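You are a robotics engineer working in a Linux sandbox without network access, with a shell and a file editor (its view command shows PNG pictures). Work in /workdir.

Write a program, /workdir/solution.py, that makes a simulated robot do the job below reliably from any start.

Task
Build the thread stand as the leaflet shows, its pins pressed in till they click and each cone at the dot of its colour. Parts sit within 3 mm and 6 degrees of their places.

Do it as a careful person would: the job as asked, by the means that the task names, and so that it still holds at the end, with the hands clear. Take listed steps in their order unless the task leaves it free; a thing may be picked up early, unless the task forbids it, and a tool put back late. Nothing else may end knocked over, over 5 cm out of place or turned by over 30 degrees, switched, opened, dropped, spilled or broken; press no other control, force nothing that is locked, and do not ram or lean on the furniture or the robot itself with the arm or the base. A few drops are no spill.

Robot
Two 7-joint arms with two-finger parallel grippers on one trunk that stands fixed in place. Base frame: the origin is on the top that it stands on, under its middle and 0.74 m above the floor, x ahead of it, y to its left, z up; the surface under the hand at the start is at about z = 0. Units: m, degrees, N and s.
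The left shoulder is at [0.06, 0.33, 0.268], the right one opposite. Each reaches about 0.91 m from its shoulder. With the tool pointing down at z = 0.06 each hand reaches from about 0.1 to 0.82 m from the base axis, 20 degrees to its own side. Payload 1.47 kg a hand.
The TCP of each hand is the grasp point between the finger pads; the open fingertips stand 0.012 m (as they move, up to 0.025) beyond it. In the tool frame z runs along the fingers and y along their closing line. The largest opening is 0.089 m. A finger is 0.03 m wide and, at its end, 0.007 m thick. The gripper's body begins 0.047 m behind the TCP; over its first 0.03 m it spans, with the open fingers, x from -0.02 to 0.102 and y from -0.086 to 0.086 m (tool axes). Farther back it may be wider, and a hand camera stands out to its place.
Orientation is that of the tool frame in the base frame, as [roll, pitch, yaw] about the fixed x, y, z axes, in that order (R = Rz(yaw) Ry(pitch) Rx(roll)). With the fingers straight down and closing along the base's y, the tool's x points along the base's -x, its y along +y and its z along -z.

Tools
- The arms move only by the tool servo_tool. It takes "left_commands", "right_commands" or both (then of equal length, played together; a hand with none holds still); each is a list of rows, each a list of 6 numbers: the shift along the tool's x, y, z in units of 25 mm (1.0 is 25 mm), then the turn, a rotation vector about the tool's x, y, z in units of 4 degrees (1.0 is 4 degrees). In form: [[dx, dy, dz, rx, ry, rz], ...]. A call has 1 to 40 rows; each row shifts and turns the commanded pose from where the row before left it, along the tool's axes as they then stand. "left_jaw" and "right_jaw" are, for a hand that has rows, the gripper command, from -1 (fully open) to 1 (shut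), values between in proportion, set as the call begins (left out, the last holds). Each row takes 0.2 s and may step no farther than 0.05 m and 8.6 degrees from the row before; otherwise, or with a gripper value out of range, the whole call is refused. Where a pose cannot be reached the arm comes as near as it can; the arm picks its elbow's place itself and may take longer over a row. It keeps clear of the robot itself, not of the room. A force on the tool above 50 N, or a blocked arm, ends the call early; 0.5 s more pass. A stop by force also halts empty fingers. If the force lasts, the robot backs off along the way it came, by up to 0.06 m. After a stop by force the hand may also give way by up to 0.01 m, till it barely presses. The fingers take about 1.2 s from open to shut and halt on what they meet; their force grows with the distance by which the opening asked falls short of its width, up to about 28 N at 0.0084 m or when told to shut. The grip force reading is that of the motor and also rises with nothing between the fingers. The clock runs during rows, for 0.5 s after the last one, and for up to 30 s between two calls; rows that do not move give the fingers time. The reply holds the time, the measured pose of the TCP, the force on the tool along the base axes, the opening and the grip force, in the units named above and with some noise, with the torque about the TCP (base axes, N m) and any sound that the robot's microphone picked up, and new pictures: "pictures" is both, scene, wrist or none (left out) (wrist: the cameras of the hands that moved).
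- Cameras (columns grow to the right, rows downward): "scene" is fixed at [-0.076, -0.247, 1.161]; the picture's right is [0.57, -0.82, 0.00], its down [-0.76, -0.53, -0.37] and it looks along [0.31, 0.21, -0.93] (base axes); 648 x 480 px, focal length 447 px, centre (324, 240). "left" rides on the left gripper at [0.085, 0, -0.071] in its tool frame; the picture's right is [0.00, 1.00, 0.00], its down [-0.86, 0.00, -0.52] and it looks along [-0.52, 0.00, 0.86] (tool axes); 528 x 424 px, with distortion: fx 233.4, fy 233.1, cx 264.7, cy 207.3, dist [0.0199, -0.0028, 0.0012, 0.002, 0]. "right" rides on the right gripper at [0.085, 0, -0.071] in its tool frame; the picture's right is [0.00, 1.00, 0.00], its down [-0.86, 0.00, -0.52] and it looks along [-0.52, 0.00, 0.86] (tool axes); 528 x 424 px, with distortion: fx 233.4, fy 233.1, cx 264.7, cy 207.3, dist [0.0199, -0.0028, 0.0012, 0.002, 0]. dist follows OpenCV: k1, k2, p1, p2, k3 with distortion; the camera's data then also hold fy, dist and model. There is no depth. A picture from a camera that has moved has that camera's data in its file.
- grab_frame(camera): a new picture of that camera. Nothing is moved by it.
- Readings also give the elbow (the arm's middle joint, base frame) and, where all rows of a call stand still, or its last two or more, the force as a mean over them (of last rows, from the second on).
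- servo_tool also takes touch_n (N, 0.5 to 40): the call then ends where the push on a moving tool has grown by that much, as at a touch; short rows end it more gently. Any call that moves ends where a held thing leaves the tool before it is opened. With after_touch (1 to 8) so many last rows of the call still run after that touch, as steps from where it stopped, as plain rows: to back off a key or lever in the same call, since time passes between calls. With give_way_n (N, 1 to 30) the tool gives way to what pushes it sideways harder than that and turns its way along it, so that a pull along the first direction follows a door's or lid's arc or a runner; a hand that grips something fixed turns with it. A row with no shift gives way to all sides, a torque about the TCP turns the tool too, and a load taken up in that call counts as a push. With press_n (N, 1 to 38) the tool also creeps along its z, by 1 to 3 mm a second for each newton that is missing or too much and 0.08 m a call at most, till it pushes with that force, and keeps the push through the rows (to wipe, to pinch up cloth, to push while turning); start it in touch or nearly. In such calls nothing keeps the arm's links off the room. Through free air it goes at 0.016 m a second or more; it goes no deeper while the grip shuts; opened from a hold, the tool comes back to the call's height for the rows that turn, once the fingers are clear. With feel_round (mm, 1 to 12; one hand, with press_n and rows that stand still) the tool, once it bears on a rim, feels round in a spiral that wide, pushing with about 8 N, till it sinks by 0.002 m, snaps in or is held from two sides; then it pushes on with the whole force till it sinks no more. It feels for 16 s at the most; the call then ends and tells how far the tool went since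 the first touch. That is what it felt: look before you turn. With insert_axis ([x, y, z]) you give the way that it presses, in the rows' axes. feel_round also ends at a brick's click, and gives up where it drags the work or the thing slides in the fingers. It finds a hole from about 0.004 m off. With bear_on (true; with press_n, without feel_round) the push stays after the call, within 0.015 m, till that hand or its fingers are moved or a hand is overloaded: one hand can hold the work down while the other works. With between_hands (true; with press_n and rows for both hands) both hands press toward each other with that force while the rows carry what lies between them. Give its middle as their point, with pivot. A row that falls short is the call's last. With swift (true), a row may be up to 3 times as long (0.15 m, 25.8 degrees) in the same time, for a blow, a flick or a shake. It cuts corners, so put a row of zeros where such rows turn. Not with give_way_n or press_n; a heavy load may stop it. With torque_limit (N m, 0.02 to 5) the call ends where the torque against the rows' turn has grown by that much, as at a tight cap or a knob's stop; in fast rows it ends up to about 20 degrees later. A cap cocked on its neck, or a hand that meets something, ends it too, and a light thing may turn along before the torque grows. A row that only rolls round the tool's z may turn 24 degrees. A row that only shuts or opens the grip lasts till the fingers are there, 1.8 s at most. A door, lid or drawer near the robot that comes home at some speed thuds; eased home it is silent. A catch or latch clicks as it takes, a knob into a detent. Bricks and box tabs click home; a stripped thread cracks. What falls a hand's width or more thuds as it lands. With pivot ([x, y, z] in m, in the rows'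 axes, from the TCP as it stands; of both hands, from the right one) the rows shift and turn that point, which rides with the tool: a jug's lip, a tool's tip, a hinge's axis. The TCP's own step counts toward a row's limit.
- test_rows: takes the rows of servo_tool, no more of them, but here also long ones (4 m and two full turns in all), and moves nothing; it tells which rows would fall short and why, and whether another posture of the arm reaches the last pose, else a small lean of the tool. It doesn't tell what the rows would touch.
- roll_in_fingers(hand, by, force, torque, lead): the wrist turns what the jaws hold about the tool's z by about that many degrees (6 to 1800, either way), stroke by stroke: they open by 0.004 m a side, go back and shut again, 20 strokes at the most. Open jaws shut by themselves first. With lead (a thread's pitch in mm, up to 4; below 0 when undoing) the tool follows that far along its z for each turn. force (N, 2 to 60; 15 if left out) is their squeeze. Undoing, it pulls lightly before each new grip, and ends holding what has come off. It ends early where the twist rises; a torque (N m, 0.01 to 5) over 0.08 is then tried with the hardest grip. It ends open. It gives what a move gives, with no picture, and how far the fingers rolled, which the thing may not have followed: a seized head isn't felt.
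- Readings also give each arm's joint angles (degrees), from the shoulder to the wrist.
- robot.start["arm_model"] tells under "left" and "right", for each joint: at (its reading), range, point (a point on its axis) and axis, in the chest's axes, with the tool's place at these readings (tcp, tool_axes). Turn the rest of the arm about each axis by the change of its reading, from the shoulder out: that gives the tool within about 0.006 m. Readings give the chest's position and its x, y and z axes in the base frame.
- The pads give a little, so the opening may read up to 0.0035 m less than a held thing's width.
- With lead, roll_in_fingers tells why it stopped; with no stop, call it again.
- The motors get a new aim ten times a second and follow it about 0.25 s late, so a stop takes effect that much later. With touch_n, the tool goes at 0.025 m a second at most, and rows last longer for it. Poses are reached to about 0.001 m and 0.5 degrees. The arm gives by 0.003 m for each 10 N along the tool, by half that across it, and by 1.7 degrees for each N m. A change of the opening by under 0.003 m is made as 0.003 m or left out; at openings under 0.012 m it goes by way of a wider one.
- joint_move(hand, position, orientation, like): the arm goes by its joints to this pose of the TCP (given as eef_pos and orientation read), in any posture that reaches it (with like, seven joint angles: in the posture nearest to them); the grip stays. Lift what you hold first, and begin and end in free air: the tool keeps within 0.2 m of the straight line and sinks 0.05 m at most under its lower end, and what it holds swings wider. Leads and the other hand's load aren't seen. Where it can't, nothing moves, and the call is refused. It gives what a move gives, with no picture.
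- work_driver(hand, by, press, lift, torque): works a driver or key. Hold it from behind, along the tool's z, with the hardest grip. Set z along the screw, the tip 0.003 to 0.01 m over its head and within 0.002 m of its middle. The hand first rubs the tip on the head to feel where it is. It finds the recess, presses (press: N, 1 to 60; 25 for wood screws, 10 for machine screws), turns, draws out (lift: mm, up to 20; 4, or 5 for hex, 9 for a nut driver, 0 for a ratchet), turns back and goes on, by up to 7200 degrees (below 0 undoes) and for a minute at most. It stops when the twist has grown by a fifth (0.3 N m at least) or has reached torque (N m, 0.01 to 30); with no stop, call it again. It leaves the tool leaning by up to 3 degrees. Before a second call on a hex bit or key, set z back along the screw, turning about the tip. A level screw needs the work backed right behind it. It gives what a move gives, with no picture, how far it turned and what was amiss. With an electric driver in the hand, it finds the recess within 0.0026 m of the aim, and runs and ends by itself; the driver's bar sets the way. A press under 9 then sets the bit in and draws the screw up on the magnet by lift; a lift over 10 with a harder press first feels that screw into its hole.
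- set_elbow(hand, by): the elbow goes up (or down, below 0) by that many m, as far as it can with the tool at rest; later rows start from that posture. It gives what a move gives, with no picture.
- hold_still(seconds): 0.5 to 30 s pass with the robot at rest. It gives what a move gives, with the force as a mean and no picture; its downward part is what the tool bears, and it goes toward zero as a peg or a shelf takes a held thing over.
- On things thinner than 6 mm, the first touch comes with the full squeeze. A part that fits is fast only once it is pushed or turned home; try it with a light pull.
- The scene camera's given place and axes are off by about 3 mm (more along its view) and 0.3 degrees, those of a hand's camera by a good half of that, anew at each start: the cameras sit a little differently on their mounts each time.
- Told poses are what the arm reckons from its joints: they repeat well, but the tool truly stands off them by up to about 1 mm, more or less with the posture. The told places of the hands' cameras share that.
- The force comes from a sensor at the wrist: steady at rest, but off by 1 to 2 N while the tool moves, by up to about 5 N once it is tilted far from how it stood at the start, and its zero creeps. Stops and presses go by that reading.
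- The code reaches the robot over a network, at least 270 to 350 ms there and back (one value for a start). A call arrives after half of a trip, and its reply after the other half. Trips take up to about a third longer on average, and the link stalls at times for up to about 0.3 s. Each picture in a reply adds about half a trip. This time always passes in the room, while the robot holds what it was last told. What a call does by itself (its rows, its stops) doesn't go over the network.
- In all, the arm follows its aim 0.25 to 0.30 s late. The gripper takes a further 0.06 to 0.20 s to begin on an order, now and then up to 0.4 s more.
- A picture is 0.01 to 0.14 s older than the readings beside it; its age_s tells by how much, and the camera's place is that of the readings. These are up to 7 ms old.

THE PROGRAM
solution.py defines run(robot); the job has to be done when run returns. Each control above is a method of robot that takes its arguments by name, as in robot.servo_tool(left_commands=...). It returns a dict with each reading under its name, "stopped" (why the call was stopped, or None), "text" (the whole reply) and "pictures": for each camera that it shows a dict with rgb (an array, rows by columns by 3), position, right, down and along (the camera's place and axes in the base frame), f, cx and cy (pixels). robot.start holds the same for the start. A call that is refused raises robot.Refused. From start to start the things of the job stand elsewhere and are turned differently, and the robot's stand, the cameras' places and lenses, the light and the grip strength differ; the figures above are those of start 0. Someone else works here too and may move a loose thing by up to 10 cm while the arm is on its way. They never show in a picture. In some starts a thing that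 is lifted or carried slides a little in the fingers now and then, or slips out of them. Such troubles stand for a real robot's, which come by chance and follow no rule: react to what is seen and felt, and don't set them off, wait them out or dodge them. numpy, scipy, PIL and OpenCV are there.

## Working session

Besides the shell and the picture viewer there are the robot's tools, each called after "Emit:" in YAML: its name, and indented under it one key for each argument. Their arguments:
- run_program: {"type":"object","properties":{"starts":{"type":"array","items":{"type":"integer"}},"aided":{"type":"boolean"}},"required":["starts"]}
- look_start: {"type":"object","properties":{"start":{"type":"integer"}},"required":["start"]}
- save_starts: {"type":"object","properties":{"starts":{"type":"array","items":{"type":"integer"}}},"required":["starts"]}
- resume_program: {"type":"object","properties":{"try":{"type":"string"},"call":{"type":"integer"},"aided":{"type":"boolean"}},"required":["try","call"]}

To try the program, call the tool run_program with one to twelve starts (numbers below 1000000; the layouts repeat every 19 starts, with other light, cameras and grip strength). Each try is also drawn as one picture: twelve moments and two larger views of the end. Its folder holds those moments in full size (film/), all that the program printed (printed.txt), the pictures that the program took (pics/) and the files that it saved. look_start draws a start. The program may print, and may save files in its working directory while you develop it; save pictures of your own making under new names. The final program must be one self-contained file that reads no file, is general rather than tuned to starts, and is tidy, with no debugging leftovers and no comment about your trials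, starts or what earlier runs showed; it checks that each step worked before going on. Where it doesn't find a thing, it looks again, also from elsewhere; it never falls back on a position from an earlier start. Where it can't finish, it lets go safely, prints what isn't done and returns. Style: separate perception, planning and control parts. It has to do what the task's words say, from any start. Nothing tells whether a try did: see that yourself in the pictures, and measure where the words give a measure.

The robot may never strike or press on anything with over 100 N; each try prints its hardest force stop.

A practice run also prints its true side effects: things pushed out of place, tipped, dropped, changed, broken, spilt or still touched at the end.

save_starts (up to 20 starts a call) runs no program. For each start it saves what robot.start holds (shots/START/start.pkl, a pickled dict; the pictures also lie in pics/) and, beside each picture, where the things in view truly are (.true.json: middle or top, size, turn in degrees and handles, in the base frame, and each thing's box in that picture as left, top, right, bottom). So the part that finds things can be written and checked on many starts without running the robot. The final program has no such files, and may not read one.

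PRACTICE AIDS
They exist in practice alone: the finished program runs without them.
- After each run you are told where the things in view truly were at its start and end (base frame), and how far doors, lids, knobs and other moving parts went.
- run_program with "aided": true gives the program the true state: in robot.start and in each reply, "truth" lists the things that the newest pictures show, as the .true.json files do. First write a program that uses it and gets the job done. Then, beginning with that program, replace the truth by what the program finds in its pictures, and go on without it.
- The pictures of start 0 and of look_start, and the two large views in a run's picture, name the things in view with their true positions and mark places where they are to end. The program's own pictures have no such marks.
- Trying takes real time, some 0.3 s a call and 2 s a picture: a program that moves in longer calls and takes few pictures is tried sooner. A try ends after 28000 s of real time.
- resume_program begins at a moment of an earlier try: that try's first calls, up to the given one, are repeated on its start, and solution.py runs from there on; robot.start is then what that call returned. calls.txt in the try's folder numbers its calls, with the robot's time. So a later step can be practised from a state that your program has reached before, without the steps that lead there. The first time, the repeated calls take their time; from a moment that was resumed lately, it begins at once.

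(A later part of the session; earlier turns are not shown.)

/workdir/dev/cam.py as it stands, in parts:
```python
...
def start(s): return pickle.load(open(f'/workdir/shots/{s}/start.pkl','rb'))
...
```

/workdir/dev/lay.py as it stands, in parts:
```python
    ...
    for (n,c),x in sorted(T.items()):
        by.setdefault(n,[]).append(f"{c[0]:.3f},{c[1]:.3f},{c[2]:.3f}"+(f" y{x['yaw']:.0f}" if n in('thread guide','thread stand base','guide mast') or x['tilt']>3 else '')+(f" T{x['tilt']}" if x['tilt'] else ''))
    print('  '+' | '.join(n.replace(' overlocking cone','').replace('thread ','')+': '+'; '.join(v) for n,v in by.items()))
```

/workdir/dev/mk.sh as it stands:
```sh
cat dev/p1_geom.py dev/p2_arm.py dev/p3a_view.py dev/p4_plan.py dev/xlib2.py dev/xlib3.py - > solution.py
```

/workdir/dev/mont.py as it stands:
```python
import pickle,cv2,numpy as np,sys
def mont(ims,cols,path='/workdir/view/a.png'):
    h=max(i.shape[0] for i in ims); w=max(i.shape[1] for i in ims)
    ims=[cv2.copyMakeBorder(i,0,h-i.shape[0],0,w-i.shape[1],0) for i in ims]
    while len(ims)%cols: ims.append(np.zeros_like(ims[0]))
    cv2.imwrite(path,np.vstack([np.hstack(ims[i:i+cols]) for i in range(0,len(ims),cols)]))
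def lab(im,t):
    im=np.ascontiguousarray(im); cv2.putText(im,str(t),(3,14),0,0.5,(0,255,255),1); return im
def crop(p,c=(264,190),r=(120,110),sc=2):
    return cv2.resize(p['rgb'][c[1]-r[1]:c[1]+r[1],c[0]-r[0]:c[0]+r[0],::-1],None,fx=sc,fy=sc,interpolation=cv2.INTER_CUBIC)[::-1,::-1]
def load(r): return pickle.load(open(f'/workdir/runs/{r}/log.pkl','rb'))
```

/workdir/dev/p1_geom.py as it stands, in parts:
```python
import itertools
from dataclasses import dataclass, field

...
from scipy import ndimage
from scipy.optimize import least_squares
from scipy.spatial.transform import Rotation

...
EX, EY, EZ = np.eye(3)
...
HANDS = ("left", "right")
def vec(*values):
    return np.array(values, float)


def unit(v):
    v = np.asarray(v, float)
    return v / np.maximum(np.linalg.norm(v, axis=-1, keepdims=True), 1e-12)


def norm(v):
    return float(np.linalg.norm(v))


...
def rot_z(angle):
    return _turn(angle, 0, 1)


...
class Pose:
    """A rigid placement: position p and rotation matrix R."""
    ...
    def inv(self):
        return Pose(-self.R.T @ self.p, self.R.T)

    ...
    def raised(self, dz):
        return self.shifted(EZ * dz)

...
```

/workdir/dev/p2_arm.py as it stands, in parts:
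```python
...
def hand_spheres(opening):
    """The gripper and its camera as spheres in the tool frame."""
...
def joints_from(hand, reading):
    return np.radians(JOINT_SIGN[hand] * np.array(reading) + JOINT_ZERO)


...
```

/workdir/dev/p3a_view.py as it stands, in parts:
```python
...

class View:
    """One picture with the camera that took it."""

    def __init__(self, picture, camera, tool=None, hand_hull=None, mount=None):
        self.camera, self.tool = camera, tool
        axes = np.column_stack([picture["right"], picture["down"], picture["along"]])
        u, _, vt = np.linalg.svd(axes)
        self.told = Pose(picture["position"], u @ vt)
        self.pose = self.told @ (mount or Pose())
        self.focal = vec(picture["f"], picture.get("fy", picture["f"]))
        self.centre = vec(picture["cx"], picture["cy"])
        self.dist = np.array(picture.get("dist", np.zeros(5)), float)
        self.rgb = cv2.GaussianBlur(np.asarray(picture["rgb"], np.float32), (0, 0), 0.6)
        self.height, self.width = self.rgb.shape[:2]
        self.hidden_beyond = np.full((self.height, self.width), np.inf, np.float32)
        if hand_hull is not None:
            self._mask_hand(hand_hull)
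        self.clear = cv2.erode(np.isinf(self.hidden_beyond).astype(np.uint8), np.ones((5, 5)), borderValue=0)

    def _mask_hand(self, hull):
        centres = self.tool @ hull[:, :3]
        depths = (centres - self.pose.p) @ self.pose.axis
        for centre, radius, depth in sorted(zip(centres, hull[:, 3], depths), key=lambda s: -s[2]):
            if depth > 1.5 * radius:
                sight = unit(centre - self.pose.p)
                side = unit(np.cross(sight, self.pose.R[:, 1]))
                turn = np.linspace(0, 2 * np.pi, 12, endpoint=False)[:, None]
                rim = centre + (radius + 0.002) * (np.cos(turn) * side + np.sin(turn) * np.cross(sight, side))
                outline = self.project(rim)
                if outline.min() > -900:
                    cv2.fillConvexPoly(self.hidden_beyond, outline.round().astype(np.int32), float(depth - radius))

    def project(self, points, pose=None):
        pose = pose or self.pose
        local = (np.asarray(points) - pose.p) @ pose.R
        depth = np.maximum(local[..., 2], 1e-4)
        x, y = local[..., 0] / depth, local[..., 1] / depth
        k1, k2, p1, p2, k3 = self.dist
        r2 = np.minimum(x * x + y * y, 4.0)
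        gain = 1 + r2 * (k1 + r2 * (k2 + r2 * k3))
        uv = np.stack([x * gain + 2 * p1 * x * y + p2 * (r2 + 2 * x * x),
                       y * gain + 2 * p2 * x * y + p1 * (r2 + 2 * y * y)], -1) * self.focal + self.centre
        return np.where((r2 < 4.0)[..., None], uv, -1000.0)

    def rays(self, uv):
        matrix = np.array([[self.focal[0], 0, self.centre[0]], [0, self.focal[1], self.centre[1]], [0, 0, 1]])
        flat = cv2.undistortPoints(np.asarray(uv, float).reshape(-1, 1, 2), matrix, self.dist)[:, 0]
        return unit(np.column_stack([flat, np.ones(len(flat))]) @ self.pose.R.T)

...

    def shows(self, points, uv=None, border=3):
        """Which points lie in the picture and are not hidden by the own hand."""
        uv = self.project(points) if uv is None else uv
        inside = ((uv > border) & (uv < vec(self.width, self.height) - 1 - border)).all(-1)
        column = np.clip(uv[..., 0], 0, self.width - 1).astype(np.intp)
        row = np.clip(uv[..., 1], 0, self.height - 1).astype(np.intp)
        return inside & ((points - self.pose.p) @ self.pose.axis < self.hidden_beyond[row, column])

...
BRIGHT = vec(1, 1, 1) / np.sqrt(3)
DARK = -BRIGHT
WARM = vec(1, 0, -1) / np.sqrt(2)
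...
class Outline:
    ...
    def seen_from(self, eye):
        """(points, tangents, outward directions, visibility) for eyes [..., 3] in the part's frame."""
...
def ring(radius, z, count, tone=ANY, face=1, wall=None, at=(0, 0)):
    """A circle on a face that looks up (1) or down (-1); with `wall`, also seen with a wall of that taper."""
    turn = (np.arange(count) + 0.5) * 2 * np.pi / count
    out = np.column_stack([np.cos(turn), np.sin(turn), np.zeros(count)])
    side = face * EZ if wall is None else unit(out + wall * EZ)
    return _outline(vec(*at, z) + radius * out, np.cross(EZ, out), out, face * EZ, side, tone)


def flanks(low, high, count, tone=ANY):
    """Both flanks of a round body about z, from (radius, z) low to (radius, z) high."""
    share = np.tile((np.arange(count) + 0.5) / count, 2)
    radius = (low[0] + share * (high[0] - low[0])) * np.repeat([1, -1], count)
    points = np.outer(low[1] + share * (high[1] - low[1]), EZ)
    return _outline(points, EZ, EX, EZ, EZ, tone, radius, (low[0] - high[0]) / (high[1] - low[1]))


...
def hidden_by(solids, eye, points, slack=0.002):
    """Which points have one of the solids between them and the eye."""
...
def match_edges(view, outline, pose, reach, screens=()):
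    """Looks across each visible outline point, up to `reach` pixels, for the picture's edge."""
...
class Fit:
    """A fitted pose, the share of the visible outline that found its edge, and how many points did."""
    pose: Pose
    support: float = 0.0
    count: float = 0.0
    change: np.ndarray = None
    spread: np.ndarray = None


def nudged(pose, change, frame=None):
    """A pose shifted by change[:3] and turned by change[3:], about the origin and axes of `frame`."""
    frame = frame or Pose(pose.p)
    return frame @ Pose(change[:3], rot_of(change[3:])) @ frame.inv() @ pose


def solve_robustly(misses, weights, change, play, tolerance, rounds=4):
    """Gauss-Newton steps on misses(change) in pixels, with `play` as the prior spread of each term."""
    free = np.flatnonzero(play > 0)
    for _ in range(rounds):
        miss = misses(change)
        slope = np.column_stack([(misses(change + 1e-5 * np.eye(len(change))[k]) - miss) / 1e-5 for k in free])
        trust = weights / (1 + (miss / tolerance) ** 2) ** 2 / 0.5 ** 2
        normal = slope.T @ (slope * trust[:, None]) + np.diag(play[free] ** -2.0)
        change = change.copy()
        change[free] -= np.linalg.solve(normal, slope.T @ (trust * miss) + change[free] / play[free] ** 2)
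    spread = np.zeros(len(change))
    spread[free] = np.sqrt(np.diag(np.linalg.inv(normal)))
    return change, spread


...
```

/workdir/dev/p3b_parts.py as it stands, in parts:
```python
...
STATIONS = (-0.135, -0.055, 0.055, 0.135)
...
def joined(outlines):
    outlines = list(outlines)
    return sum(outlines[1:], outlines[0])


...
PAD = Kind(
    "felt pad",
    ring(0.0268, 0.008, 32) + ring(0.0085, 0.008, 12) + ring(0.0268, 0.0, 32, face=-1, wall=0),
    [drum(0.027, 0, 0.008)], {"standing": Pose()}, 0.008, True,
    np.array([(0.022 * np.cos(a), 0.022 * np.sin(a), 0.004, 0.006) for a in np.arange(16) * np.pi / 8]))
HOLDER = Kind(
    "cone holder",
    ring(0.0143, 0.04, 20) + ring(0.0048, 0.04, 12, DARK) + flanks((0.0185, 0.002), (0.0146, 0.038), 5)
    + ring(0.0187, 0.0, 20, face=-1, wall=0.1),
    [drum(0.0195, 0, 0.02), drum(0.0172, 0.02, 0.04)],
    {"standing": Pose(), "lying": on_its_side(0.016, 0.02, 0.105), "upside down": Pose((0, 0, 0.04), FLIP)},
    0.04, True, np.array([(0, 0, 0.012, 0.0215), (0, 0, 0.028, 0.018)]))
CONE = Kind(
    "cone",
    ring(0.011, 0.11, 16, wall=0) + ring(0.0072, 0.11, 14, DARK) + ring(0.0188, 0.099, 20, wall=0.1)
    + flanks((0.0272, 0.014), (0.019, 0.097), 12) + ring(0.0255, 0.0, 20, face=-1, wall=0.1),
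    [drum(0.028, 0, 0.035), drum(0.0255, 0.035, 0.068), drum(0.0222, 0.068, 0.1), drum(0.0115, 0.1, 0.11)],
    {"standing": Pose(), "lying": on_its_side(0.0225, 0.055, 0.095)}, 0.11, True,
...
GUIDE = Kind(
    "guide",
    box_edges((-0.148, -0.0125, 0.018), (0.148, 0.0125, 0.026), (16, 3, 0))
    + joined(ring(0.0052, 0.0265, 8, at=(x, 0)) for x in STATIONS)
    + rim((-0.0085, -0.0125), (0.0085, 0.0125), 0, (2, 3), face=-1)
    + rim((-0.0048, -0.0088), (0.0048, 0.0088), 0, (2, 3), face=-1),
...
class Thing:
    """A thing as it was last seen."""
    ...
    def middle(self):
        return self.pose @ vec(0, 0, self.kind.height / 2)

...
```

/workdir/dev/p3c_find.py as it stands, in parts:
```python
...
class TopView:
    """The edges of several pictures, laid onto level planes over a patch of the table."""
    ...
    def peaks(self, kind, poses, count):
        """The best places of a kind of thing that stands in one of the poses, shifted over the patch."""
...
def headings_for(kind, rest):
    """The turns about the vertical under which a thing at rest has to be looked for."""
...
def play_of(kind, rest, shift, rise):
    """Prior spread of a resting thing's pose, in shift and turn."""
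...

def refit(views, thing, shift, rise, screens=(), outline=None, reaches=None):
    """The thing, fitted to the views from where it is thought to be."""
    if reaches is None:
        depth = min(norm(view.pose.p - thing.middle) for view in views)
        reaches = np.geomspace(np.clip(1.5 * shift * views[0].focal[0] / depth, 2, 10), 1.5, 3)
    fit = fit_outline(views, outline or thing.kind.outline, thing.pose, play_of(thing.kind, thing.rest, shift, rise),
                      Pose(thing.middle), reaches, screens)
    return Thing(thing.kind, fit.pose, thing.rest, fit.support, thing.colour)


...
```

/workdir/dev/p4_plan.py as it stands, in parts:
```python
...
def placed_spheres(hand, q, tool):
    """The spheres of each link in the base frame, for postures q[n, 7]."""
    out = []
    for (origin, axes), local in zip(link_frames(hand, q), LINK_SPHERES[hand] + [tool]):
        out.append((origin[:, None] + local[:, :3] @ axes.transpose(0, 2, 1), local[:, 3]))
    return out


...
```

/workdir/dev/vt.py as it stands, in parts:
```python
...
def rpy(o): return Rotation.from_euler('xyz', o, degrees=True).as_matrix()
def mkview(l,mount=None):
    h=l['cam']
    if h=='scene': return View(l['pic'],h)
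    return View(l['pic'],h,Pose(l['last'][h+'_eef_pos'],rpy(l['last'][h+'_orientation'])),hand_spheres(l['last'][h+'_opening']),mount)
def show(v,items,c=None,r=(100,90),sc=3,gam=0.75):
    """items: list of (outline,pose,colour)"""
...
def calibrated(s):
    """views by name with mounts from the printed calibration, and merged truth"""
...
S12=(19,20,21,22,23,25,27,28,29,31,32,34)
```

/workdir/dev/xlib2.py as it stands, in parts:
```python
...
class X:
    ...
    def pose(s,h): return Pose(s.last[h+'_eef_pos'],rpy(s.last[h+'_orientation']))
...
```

View /workdir/view/a.png

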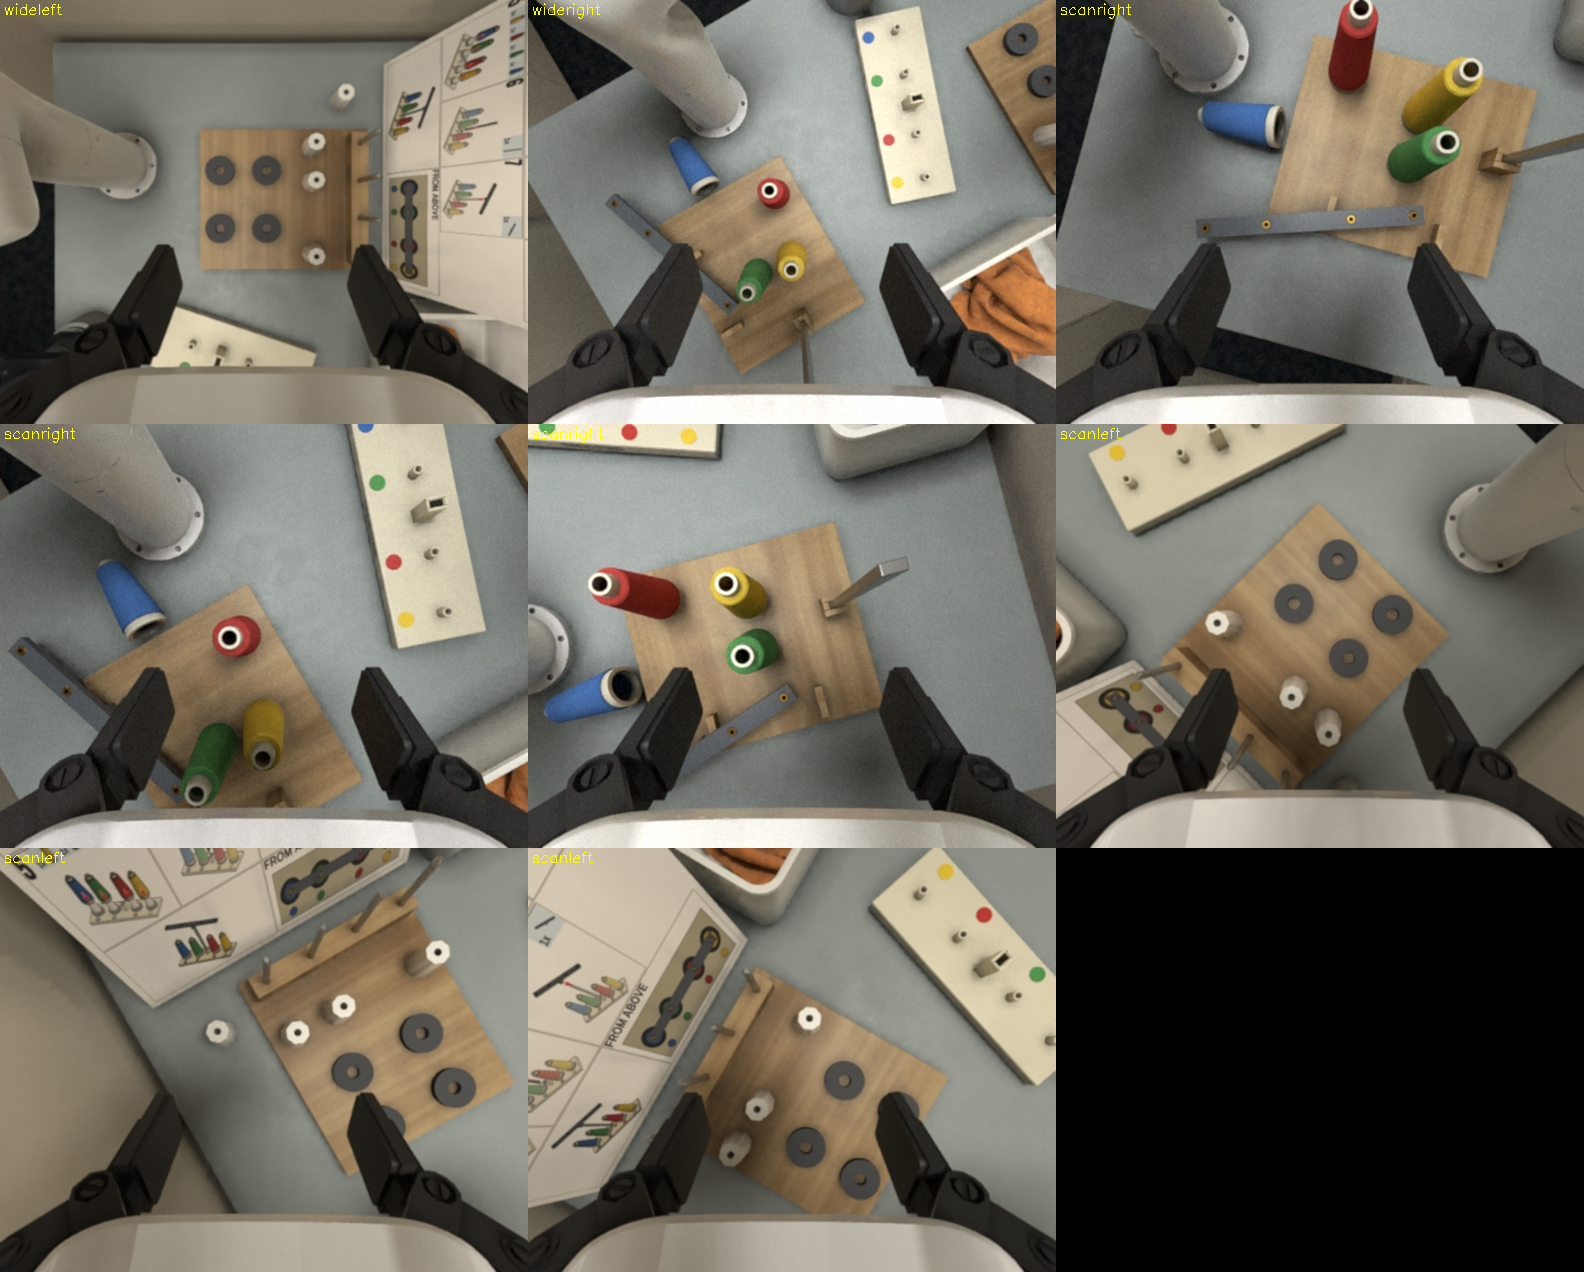

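```bash
cd /workdir; cat > /tmp/a.py <<'E'
exec(open('/workdir/dev/vt.py').read())
L=load('007_start5')
print(list(L[3]['last'].keys()))
print(L[3]['last']['text'])
print({k:(v if k!='rgb' else v.shape) for k,v in L[3]['pic'].items()})
for s in range(0,19,3):
    S=pickle.load(open(f'/workdir/shots/{s}/start.pkl','rb'))
    for h in HANDS:
        T=Pose(S[h+'_eef_pos'],rpy(S[h+'_orientation'])); v=View(S['pictures'][h],h); c=T.inv()@v.told
        print(s,h,(c.p*1e3).round(1),(c.axis*1e3).round(0),v.focal,end=' | ')
    print(S['pictures']['scene']['position'])
E
python3 /tmp/a.py; ls runs/010_start19 runs/010_start19/pics | head -30; cat runs/010_start19/calls.txt | head -5; df -h /workdir | tail -1; du -sh runs; grep -h heard runs/*/printed.txt | head -5
```

```text
['stopped', 'text', 'time', 'left_eef_pos', 'left_orientation', 'left_force', 'left_wrist_torque', 'left_opening', 'left_grip_force', 'left_joint angles', 'left_elbow', 'right_eef_pos', 'right_orientation', 'right_force', 'right_wrist_torque', 'right_opening', 'right_grip_force', 'right_joint angles', 'right_elbow', 'chest position', 'chest axes']
time: 19.7
left_eef_pos: [0.3927, 0.2446, 0.3086]
left_orientation: [-180.0, 0.0, -180.0]
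left_force: [0.0, 0.0, 0.2]
left_wrist_torque: [0.0, 0.0, 0.0]
left_opening: 0.0888
left_grip_force: 0.0
left_joint angles: [52.5, -31.4, -29.6, 128.4, -15.1, 79.9, -150.7]
left_elbow: [0.0112, 0.4361, 0.5419]
right_eef_pos: [0.2903, -0.0828, 0.1168]
right_orientation: [179.9, -0.1, -55.0]
right_force: [0.3, 0.1, -0.4]
right_wrist_torque: [-0.01, 0.05, 0.0]
right_opening: 0.0888
right_grip_force: 0.1
right_joint angles: [37.3, -15.3, 10.0, 152.7, 3.8, 42.6, 99.1]
right_elbow: [0.0331, -0.3388, 0.5642]
chest position: [-0.0001, 0.0, 0.2681]
chest axes: [[1.0, 0.0, 0.0], [0.0, 1.0, 0.0], [0.0, 0.0, 1.0]]
{'position': array([ 0.34, -0.15,  0.19]), 'right': array([-0.82, -0.57,  0.  ]), 'down': array([-0.49,  0.7 ,  0.52]), 'along': array([-0.3 ,  0.42, -0.86]), 'f': 233.4, 'cx': 264.7, 'cy': 207.3, 'fy': 233.1, 'dist': array([ 0.02, -0.  ,  0.  ,  0.  ,  0.  ]), 'model': 'radial', 'age_s': 0.034, 'rgb': (424, 528, 3)}
0 left [ 85.3  -0.7 -70.9] [-519.    1.  855.] [233.4 233.1] | 0 right [ 85.6  -0.5 -71.3] [-519.    0.  855.] [233.4 233.1] | [-0.08 -0.25  1.16]
3 left [ 85.8   0.3 -70.9] [-516.    0.  857.] [233.4 233.1] | 3 right [ 85.6   0.5 -71.1] [-516.    1.  857.] [233.4 233.1] | [-0.44 -0.82  1.14]
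6 left [ 85.8   0.3 -70.6] [-517.    1.  856.] [233.4 233.1] | 6 right [ 85.8   0.1 -71.4] [-517.    1.  856.] [233.4 233.1] | [-0.09 -0.01  0.79]
9 left [ 85.5   1.  -70.8] [-518.    2.  855.] [233.4 233.1] | 9 right [ 85.4   0.3 -71. ] [-518.    2.  855.] [233.4 233.1] | [-0.11 -0.53  0.91]
12 left [ 84.9  -0.9 -70.6] [-516.   -1.  856.] [233.4 233.1] | 12 right [ 85.2  -0.2 -71. ] [-516.    0.  856.] [233.4 233.1] | [-0.49 -0.65  0.39]
15 left [ 84.9  -0.5 -70.7] [-516.    0.  856.] [233.4 233.1] | 15 right [ 85.3  -0.8 -71. ] [-517.    0.  856.] [233.4 233.1] | [-0.22 -0.46  0.82]
18 left [ 84.6   0.5 -70.9] [-517.   -1.  856.] [233.4 233.1] | 18 right [ 84.5   0.2 -71. ] [-517.   -1.  856.] [233.4 233.1] | [-0.05 -0.24  1.16]
runs/010_start19:
calls.txt
film
film.png
log.pkl
pics
printed.txt
servo.txt
solution.py

runs/010_start19/pics:
000_left.json
000_left.png
000_right.json
000_right.png
000_scene.json
000_scene.png
002_left.json
002_left.png
005_right.json
005_right.png
007_right.json
007_right.png
009_right.json
009_right.png
012_right.json
012_right.png
016_right.json
016_right.png
019_right.json
1 2.1 s joint_move
2 2.4 s grab_frame
3 5.1 s joint_move
4 5.5 s grab_frame
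5 7.5 s joint_move
/dev/vda        252G  1.9G   80G   3% /
451M	runs
press15 t 65.1 p [0.1408, -0.0743, 0.1018]  F [0.6, 4.8, 14.7] T [0.34, -0.1, 0.01] w 0.0087 27.9 ["left joints allow a turn about the tool's z of: [30.0, -320.0]", 'heard: snap']
push t 63.7 z 0.1019 [ 0.1 -1.   5.9] F [1.3, 4.0, 15.7] w 0.0087 27.7 ['heard: snap']
feel t 90.5 z 0.102  F [0.0, 0.1, 1.1] w 0.0087 27.5 ['the left tool went since the first touch: [0.0009, -0.0016, -0.0051]', 'heard: snap', 'stopped in row 3 (left hand): it sank and bears again, or is held from two sides']
feel t 119.0 z 0.1013  F [0.3, 0.0, 1.4] w 0.0087 27.8 ['the left tool went since the first touch: [-0.0019, 0.0, -0.0122]', 'heard: snap', 'stopped in row 3 (left hand): it sank and bears again, or is held from two sides']
feel t 150.5 z 0.102  F [0.6, -1.0, -1.5] w 0.0087 28.5 ['the left tool went since the first touch: [-0.0043, -0.0002, -0.012]', 'heard: snap', 'stopped in row 3 (left hand): it sank and bears again, or is held from two sides']
```

```bash
cd /workdir/dev; python3 - <<'E'
import re
s=open('p3a_view.py').read()
a=s.index('class View:'); b=s.index('    def project(')
s=s[:a]+'''class View:
    """One picture with the camera that took it; `spheres` is the robot, which hides a part of it."""

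    def __init__(self, picture, spheres, mount=None):
        axes = np.column_stack([picture["right"], picture["down"], picture["along"]])
        u, _, vt = np.linalg.svd(axes)
        self.told = Pose(picture["position"], u @ vt)
        self.pose = self.told @ (mount or Pose())
        self.focal = vec(picture["f"], picture.get("fy", picture["f"]))
        self.centre = vec(picture["cx"], picture["cy"])
        self.dist = np.array(picture.get("dist", np.zeros(5)), float)
        self.rgb = cv2.GaussianBlur(np.asarray(picture["rgb"], np.float32), (0, 0), 0.6)
        self.height, self.width = self.rgb.shape[:2]
        self.hidden_beyond = self._depth_of(spheres)
        self.clear = cv2.erode(np.isinf(self.hidden_beyond).astype(np.uint8), np.ones((5, 5)), borderValue=0)

    def _depth_of(self, spheres):
        depths = (spheres[:, :3] - self.pose.p) @ self.pose.axis
        order = [k for k in np.argsort(-depths) if depths[k] > 1.5 * spheres[k, 3]]
        centres, radii = spheres[order, None, :3], spheres[order, 3]
        sight = unit(centres - self.pose.p)
        side = unit(np.cross(sight, self.pose.R[:, 1]))
        turn = np.linspace(0, 2 * np.pi, 12, endpoint=False)[:, None]
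        rims = centres + (radii[:, None, None] + 0.002) * (np.cos(turn) * side + np.sin(turn) * np.cross(sight, side))
        image = np.full((self.height, self.width), np.inf, np.float32)
        for outline, depth in zip(self.project(rims), depths[order] - radii):
            if outline.min() > -900:
                cv2.fillConvexPoly(image, outline.round().astype(np.int32), float(depth))
        return image

'''+s[b:]
a=s.index('    def rays('); b=s.index('    def shows(')
s=s[:a]+s[b:]
s=s.replace('''def flanks(''','''def disc_edge(radius, thickness, count, tone, is_hole=False):
    """Where a flat disc, or the hole through it, stands against what lies behind."""
    top, bottom = ring(radius, thickness, count, tone), ring(radius, 0, count, tone)
    wall = (-1 if is_hole else 1) * top.outward[:, None].repeat(2, 1)
    top.faces, bottom.faces = unit(0.1 * EZ - wall), wall
    return top + bottom


def flanks(''')
s=s.replace('''    """A fitted pose, the share of the visible outline that found its edge, and how many points did."""
    pose: Pose
    support: float = 0.0
    count: float = 0.0
    change: np.ndarray = None
    spread: np.ndarray = None
''','''    """A fitted pose, how many outline points were in view, and the share of them that found its edge."""
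    pose: Pose
    seen: int = 0
    support: float = 0.0
''')
a=s.index('def solve_robustly')
s=s[:a]+'''def solve_robustly(misses, weights, change, play, tolerance):
    """Gauss-Newton steps on misses(change) in pixels, with `play` as the prior spread of each term."""
    free = np.flatnonzero(play > 0)
    for _ in range(3):
        miss = misses(change)
        slope = np.column_stack([(misses(change + 1e-5 * np.eye(len(change))[k]) - miss) / 1e-5 for k in free])
        trust = weights / (1 + (miss / tolerance) ** 2) ** 2 / 0.5 ** 2
        normal = slope.T @ (slope * trust[:, None]) + np.diag(play[free] ** -2.0)
        change = change.copy()
        change[free] -= np.linalg.solve(normal, slope.T @ (trust * miss) + change[free] / play[free] ** 2)
    return change


def agreement(misses, weights):
    return float(np.mean(weights * np.exp(-0.5 * (misses / 0.8) ** 2)))


def fit_outline(views, outline, pose, play, frame, reaches, screens=()):
    """Fits a part's pose to the views; `play` is its prior spread in shift and turn (see nudged)."""
    change = np.zeros(6)
    for reach in reaches:
        current = nudged(pose, change, frame)
        sets = [m for m in (match_edges(view, outline, current, reach, screens) for view in views) if m]
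        if not sets:
            return Fit(pose)
        weights = np.concatenate([m.weights for m in sets])

        def misses(c):
            moved = nudged(pose, c, frame)
            return np.concatenate([m.misses(moved) for m in sets])

        change = solve_robustly(misses, weights, change, play, 0.6 * reach)
    return Fit(nudged(pose, change, frame), len(weights), agreement(misses(change), weights))


def fit_mount(views, outline, pose):
    """How a hand's camera sits off its told place, from several views of one resting part.

    Returns the camera's offset and the part's fit."""
    play = vec(0.01, 0.01, 0.001, 0, 0, 0.03, 0.002, 0.002, 0.003, 0.003, 0.003, 0.003)
    change = np.zeros(12)
    for reach in (7, 5, 3, 2, 1.5):
        for view in views:
            view.pose = view.told @ nudged(Pose(), change[6:])
        sets = [m for m in (match_edges(view, outline, nudged(pose, change[:6]), reach) for view in views) if m]
        if not sets:
            return Pose(), Fit(pose)
        weights = np.concatenate([m.weights for m in sets])

        def misses(c):
            moved, mount = nudged(pose, c[:6]), nudged(Pose(), c[6:])
            return np.concatenate([m.misses(moved, m.view.told @ mount) for m in sets])

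        change = solve_robustly(misses, weights, change, play, 0.6 * reach)
    return nudged(Pose(), change[6:]), Fit(nudged(pose, change[:6]), len(weights), agreement(misses(change), weights))


'''
open('p3a_view.py','w').write(s)

s=open('p3b_parts.py').read()
s=s.replace('''    ring(0.0268, 0.008, 32) + ring(0.0085, 0.008, 12) + ring(0.0268, 0.0, 32, face=-1, wall=0),''','''    disc_edge(0.0269, 0.008, 32, DARK) + disc_edge(0.0085, 0.008, 12, BRIGHT, is_hole=True),''')
s=s.replace('ring(0.0143, 0.04, 20) +','ring(0.0143, 0.04, 20, BRIGHT) +')
s=s.replace('joined(ring(0.0052, 0.0265, 8, at=(x, 0)) for x in STATIONS)','joined(ring(0.0052, 0.0265, 8, WARM, at=(x, 0)) for x in STATIONS)')
s=s.replace('''    support: float = 0.0
    colour: np.ndarray = None
''','''    support: float = 0.0
    seen: int = 0
    hue: float = None
''')
open('p3b_parts.py','w').write(s)

s=open('p3c_find.py').read()
a=s.index('def refit(')
s=s[:a]+'''def refit(views, thing, shift, rise=0.0005, screens=(), outline=None):
    """The thing, fitted to the views from where it is thought to be."""
    depth = min(norm(view.pose.p - thing.middle) for view in views)
    reaches = np.geomspace(np.clip(1.5 * shift * views[0].focal[0] / depth, 2, 10), 1.5, 3)
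    fit = fit_outline(views, outline or thing.kind.outline, thing.pose, play_of(thing.kind, thing.rest, shift, rise),
                      Pose(thing.middle), reaches, screens)
    return replace(thing, pose=fit.pose, support=fit.support, seen=fit.seen)


def candidates(views, kind, rest, low, high, count):
    """Rough places where a thing of this kind may rest in a patch of the table."""
    margin = max(kind.height / 2, kind.radius)
    top = TopView(views, low - margin, high + margin, kind.cell)
    level = 0.0045 if kind.height else 0.0
    poses = [Pose((0, 0, level), rot_z(turn)) @ kind.rests[rest] for turn in headings_for(kind, rest)]
    found = [Thing(kind, pose.raised(-level), rest) for pose in top.peaks(kind, poses, 2 * count)]
    return [thing for thing in found if (low < thing.middle[:2]).all() and (thing.middle[:2] < high).all()][:count]


def hue_gap(a, b):
    return np.abs((a - b + 180) % 360 - 180)


def hue_of(views, surface, pose, screens=()):
    """The hue (degrees) of a strongly and evenly coloured surface, or None."""
    colours = [np.zeros((0, 3), np.float32)]
    for view in views:
        points, _, _, visible = surface.seen_from(pose.inv() @ view.pose.p)
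        points = (pose @ points)[visible]
        points = points[view.shows(points) & ~hidden_by(screens, view.pose.p, points)]
        if len(points):
            colours.append(view.colours(view.project(points)))
    colours = np.concatenate(colours)
    if len(colours) < 5:
        return None
    hues, saturations, _ = cv2.cvtColor(np.clip(colours, 0, 255)[None], cv2.COLOR_RGB2HSV)[0].T
    alike = (hue_gap(hues[:, None], hues) < 12) & (saturations > 0.35)
    best = np.argmax(alike.sum(1))
    return float(hues[best]) if alike[best].mean() > 0.7 else None


'''
open('p3c_find.py','w').write(s)
s=open('p1_geom.py').read()
s=s.replace('from dataclasses import dataclass, field','from dataclasses import dataclass, replace').replace('from scipy.optimize import least_squares\n','')
open('p1_geom.py','w').write(s)

s=open('vt.py').read()
a=s.index('def mkview'); b=s.index('def show')
s=s[:a]+'''def mkview(l,mount=None):
    S=np.vstack([np.column_stack([c[0],r]) for h in HANDS for c,r in placed_spheres(h,joints_from(h,l['last'][h+'_joint angles'])[None],hand_spheres(l['last'][h+'_opening']))])
    return View(l['pic'],S,mount)
'''+s[b:]
open('vt.py','w').write(s)
E
cat > /tmp/a.py <<'E'
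exec(open('/workdir/dev/vt.py').read())
SK=joined(ring(0.0286-0.099*z,z,10,face=0,wall=0.1) for z in (0.03,0.055,0.08))
for s in S12:
    V,T=calibrated(s)
    pads=np.array([t['centre'] for t in T if t['name']=='felt pad']); dx,dy=pads[:,0].max()-0.333,pads[:,1].max()-0.32
    def lev(p):
        return 0.009 if abs(p[0]-0.365-dx)<0.17 and min(abs(p[1]-0.265-dy),abs(p[1]+0.405-dy))<0.145 else 0
    out=[]
    for kind,rest,h,nm in ((PAD,'standing','left','felt'),(HOLDER,'standing','left','holder'),(CONE,'standing','right','overl'),(CONE,'lying','right','overl'),(GUIDE,'standing','right','thread guide'),(GUIDE,'upside down','right','thread guide')):
        c=vec(0.3+dx,0.3+dy) if h=='left' else vec(0.28+dx,-0.37+dy); r=vec(0.25,0.25 if h=='left' else 0.3)
        vs=V[('scan',h)]
        F=[refit(vs,replace(t,pose=t.pose.raised(lev(t.middle))),2*kind.cell,0.001) for t in candidates(vs,kind,rest,c-r,c+r,8)]
        F.sort(key=lambda t:-t.support); tr=np.array([t['centre'] for t in T if nm in t['name']])
        o=kind.name[:4]+rest[0]+':'; n=0
        for t in F:
            e=np.linalg.norm(tr-t.middle,axis=1).min()
            hue=hue_of(vs,SK,t.pose) if kind is CONE else 0
            if hue is None: continue
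            if e>0.012:
                n+=1
                if n>1: continue
            o+=(f' {t.support:.2f}/{e*1e3:.0f}' if e<0.012 else f' [{t.support:.2f}]')+(f'h{hue:.0f}' if kind is CONE else '')
        out.append(o)
    print(s,' | '.join(out))
E
time python3 /tmp/a.py
```

```text
19 felts: 0.76/2 0.74/3 0.73/2 0.72/2 [0.27] | cones: 0.81/1 0.80/1 0.80/2 0.49/2 [0.27] | cones: 0.82/1h100 0.81/1h11 0.80/1h43 | conel: 0.82/1h217 0.61/9h217 | guids: 0.83/1 [0.56] | guidu: [0.45] 0.43/6
20 felts: 0.76/3 0.75/3 0.73/3 0.73/2 [0.30] | cones: 0.87/0 0.87/0 0.82/1 0.79/0 [0.32] | cones: 0.84/1h215 0.80/1h5 0.80/0h39 0.77/1h95 | conel: | guids: 0.74/1 [0.51] | guidu: [0.25]
21 felts: 0.74/2 0.73/2 0.70/2 0.69/2 [0.24] | cones: 0.86/1 0.84/1 0.79/2 0.70/1 [0.28] | cones: 0.74/2h220 0.74/1h42 0.72/1h10 0.71/1h104 | conel: | guids: | guidu: 0.60/4 0.47/12 [0.29]
22 felts: 0.73/2 0.70/2 0.70/2 0.68/2 [0.22] | cones: 0.82/0 0.78/1 0.78/1 0.65/1 [0.21] | cones: 0.83/2h215 0.79/1h99 0.78/2h8 0.77/1h40 | conel: [0.45]h30 | guids: 0.77/1 [0.56] | guidu: 0.42/11 [0.42]
23 felts: 0.76/3 0.71/2 0.70/3 0.69/2 [0.26] | cones: 0.89/1 0.87/1 0.86/1 0.86/1 [0.26] | cones: 0.87/1h216 0.85/1h5 0.85/1h95 0.81/0h40 | conel: | guids: 0.74/1 [0.57] | guidu: 0.43/10 [0.41]
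25 felts: 0.76/2 0.74/3 0.73/2 0.73/2 [0.32] | cones: 0.89/1 0.86/1 0.85/1 0.81/1 [0.34] | cones: 0.80/2h215 0.80/0h97 0.78/1h40 0.77/1h11 | conel: | guids: 0.79/1 [0.51] | guidu: [0.39]
27 felts: 0.77/3 0.75/2 0.67/2 0.64/2 [0.26] | cones: 0.86/1 0.86/1 0.85/1 0.65/1 [0.32] | cones: 0.87/1h217 0.84/1h10 0.83/1h103 0.82/1h40 | conel: [0.30]h39 | guids: 0.78/2 [0.56] | guidu: 0.44/5 [0.40]
28 felts: 0.78/3 0.77/3 0.75/3 0.72/2 [0.27] | cones: 0.84/2 0.81/1 0.79/2 0.67/1 [0.28] | cones: 0.85/2h213 0.82/1h93 0.82/1h38 0.80/1h13 | conel: | guids: 0.74/2 [0.47] | guidu: [0.43] 0.32/3
29 felts: 0.78/2 0.74/2 0.73/2 0.73/2 [0.25] | cones: 0.87/1 0.86/1 0.84/1 0.65/1 [0.29] | cones: 0.80/1h102 0.80/1h6 0.78/0h213 0.74/2h43 | conel: | guids: 0.76/1 [0.52] | guidu: [0.39]
31 felts: 0.76/3 0.76/3 0.73/3 0.71/2 [0.31] | cones: 0.82/2 0.82/2 0.78/2 0.63/1 [0.30] | cones: 0.77/1h215 0.73/1h110 0.73/2h12 0.72/1h44 | conel: [0.29]h216 | guids: 0.79/1 [0.54] | guidu: [0.42] 0.41/6
32 felts: 0.72/1 0.72/2 0.70/1 0.70/1 [0.24] | cones: 0.76/1 0.75/1 0.73/3 0.71/1 [0.27] | cones: 0.83/2h6 0.82/1h210 0.82/1h90 0.80/1h42 | conel: | guids: 0.72/1 [0.49] | guidu:
34 felts: 0.78/2 0.76/2 0.75/2 0.74/2 [0.24] | cones: 0.87/1 0.81/1 0.80/1 0.72/1 [0.36] | cones: 0.84/2h216 0.82/1h99 0.82/1h43 | conel: 0.79/2h4 0.63/9h4 | guids: 0.80/1 [0.59] | guidu: 0.46/4 [0.44]
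real	0m16.506s
user	0m16.989s
sys	0m0.476s
```

```bash
cd /workdir; cat > /tmp/a.py <<'E'
exec(open('/workdir/dev/vt.py').read())
ims=[]
for s in (20,28):
    V,T=calibrated(s); vs=V[('scan','left')]
    for t in [t for t in T if t['name']=='felt pad'][:2]:
        th=Thing(PAD,Pose(vec(*t['centre'])-[0,0,0.004])); f=refit(vs,th,0.003,0.001)
        print(t['centre'],t['size'],t['foot_top_z'],(f.pose.p-th.pose.p)*1e3,f.support)
        for v in vs: ims.append(show(v,[(PAD.outline,th.pose,(0,0,255))],r=(32,32),sc=5))
mont(ims,6)
E
python3 /tmp/a.py
```

```text
[0.245, 0.27, 0.013] [0.054, 0.054, 0.008] [0.009, 0.017] [ 0.91 -1.08  2.92] 0.7597298609217134
[0.245, 0.16, 0.013] [0.054, 0.054, 0.008] [0.009, 0.017] [ 1.07 -0.36  2.29] 0.7428980298572322
[0.245, 0.52, 0.013] [0.054, 0.054, 0.008] [0.009, 0.017] [ 0.56 -0.35  3.03] 0.7748323083063791
[0.245, 0.41, 0.013] [0.054, 0.054, 0.008] [0.009, 0.017] [0.06 0.9  2.15] 0.7169318855864684
```

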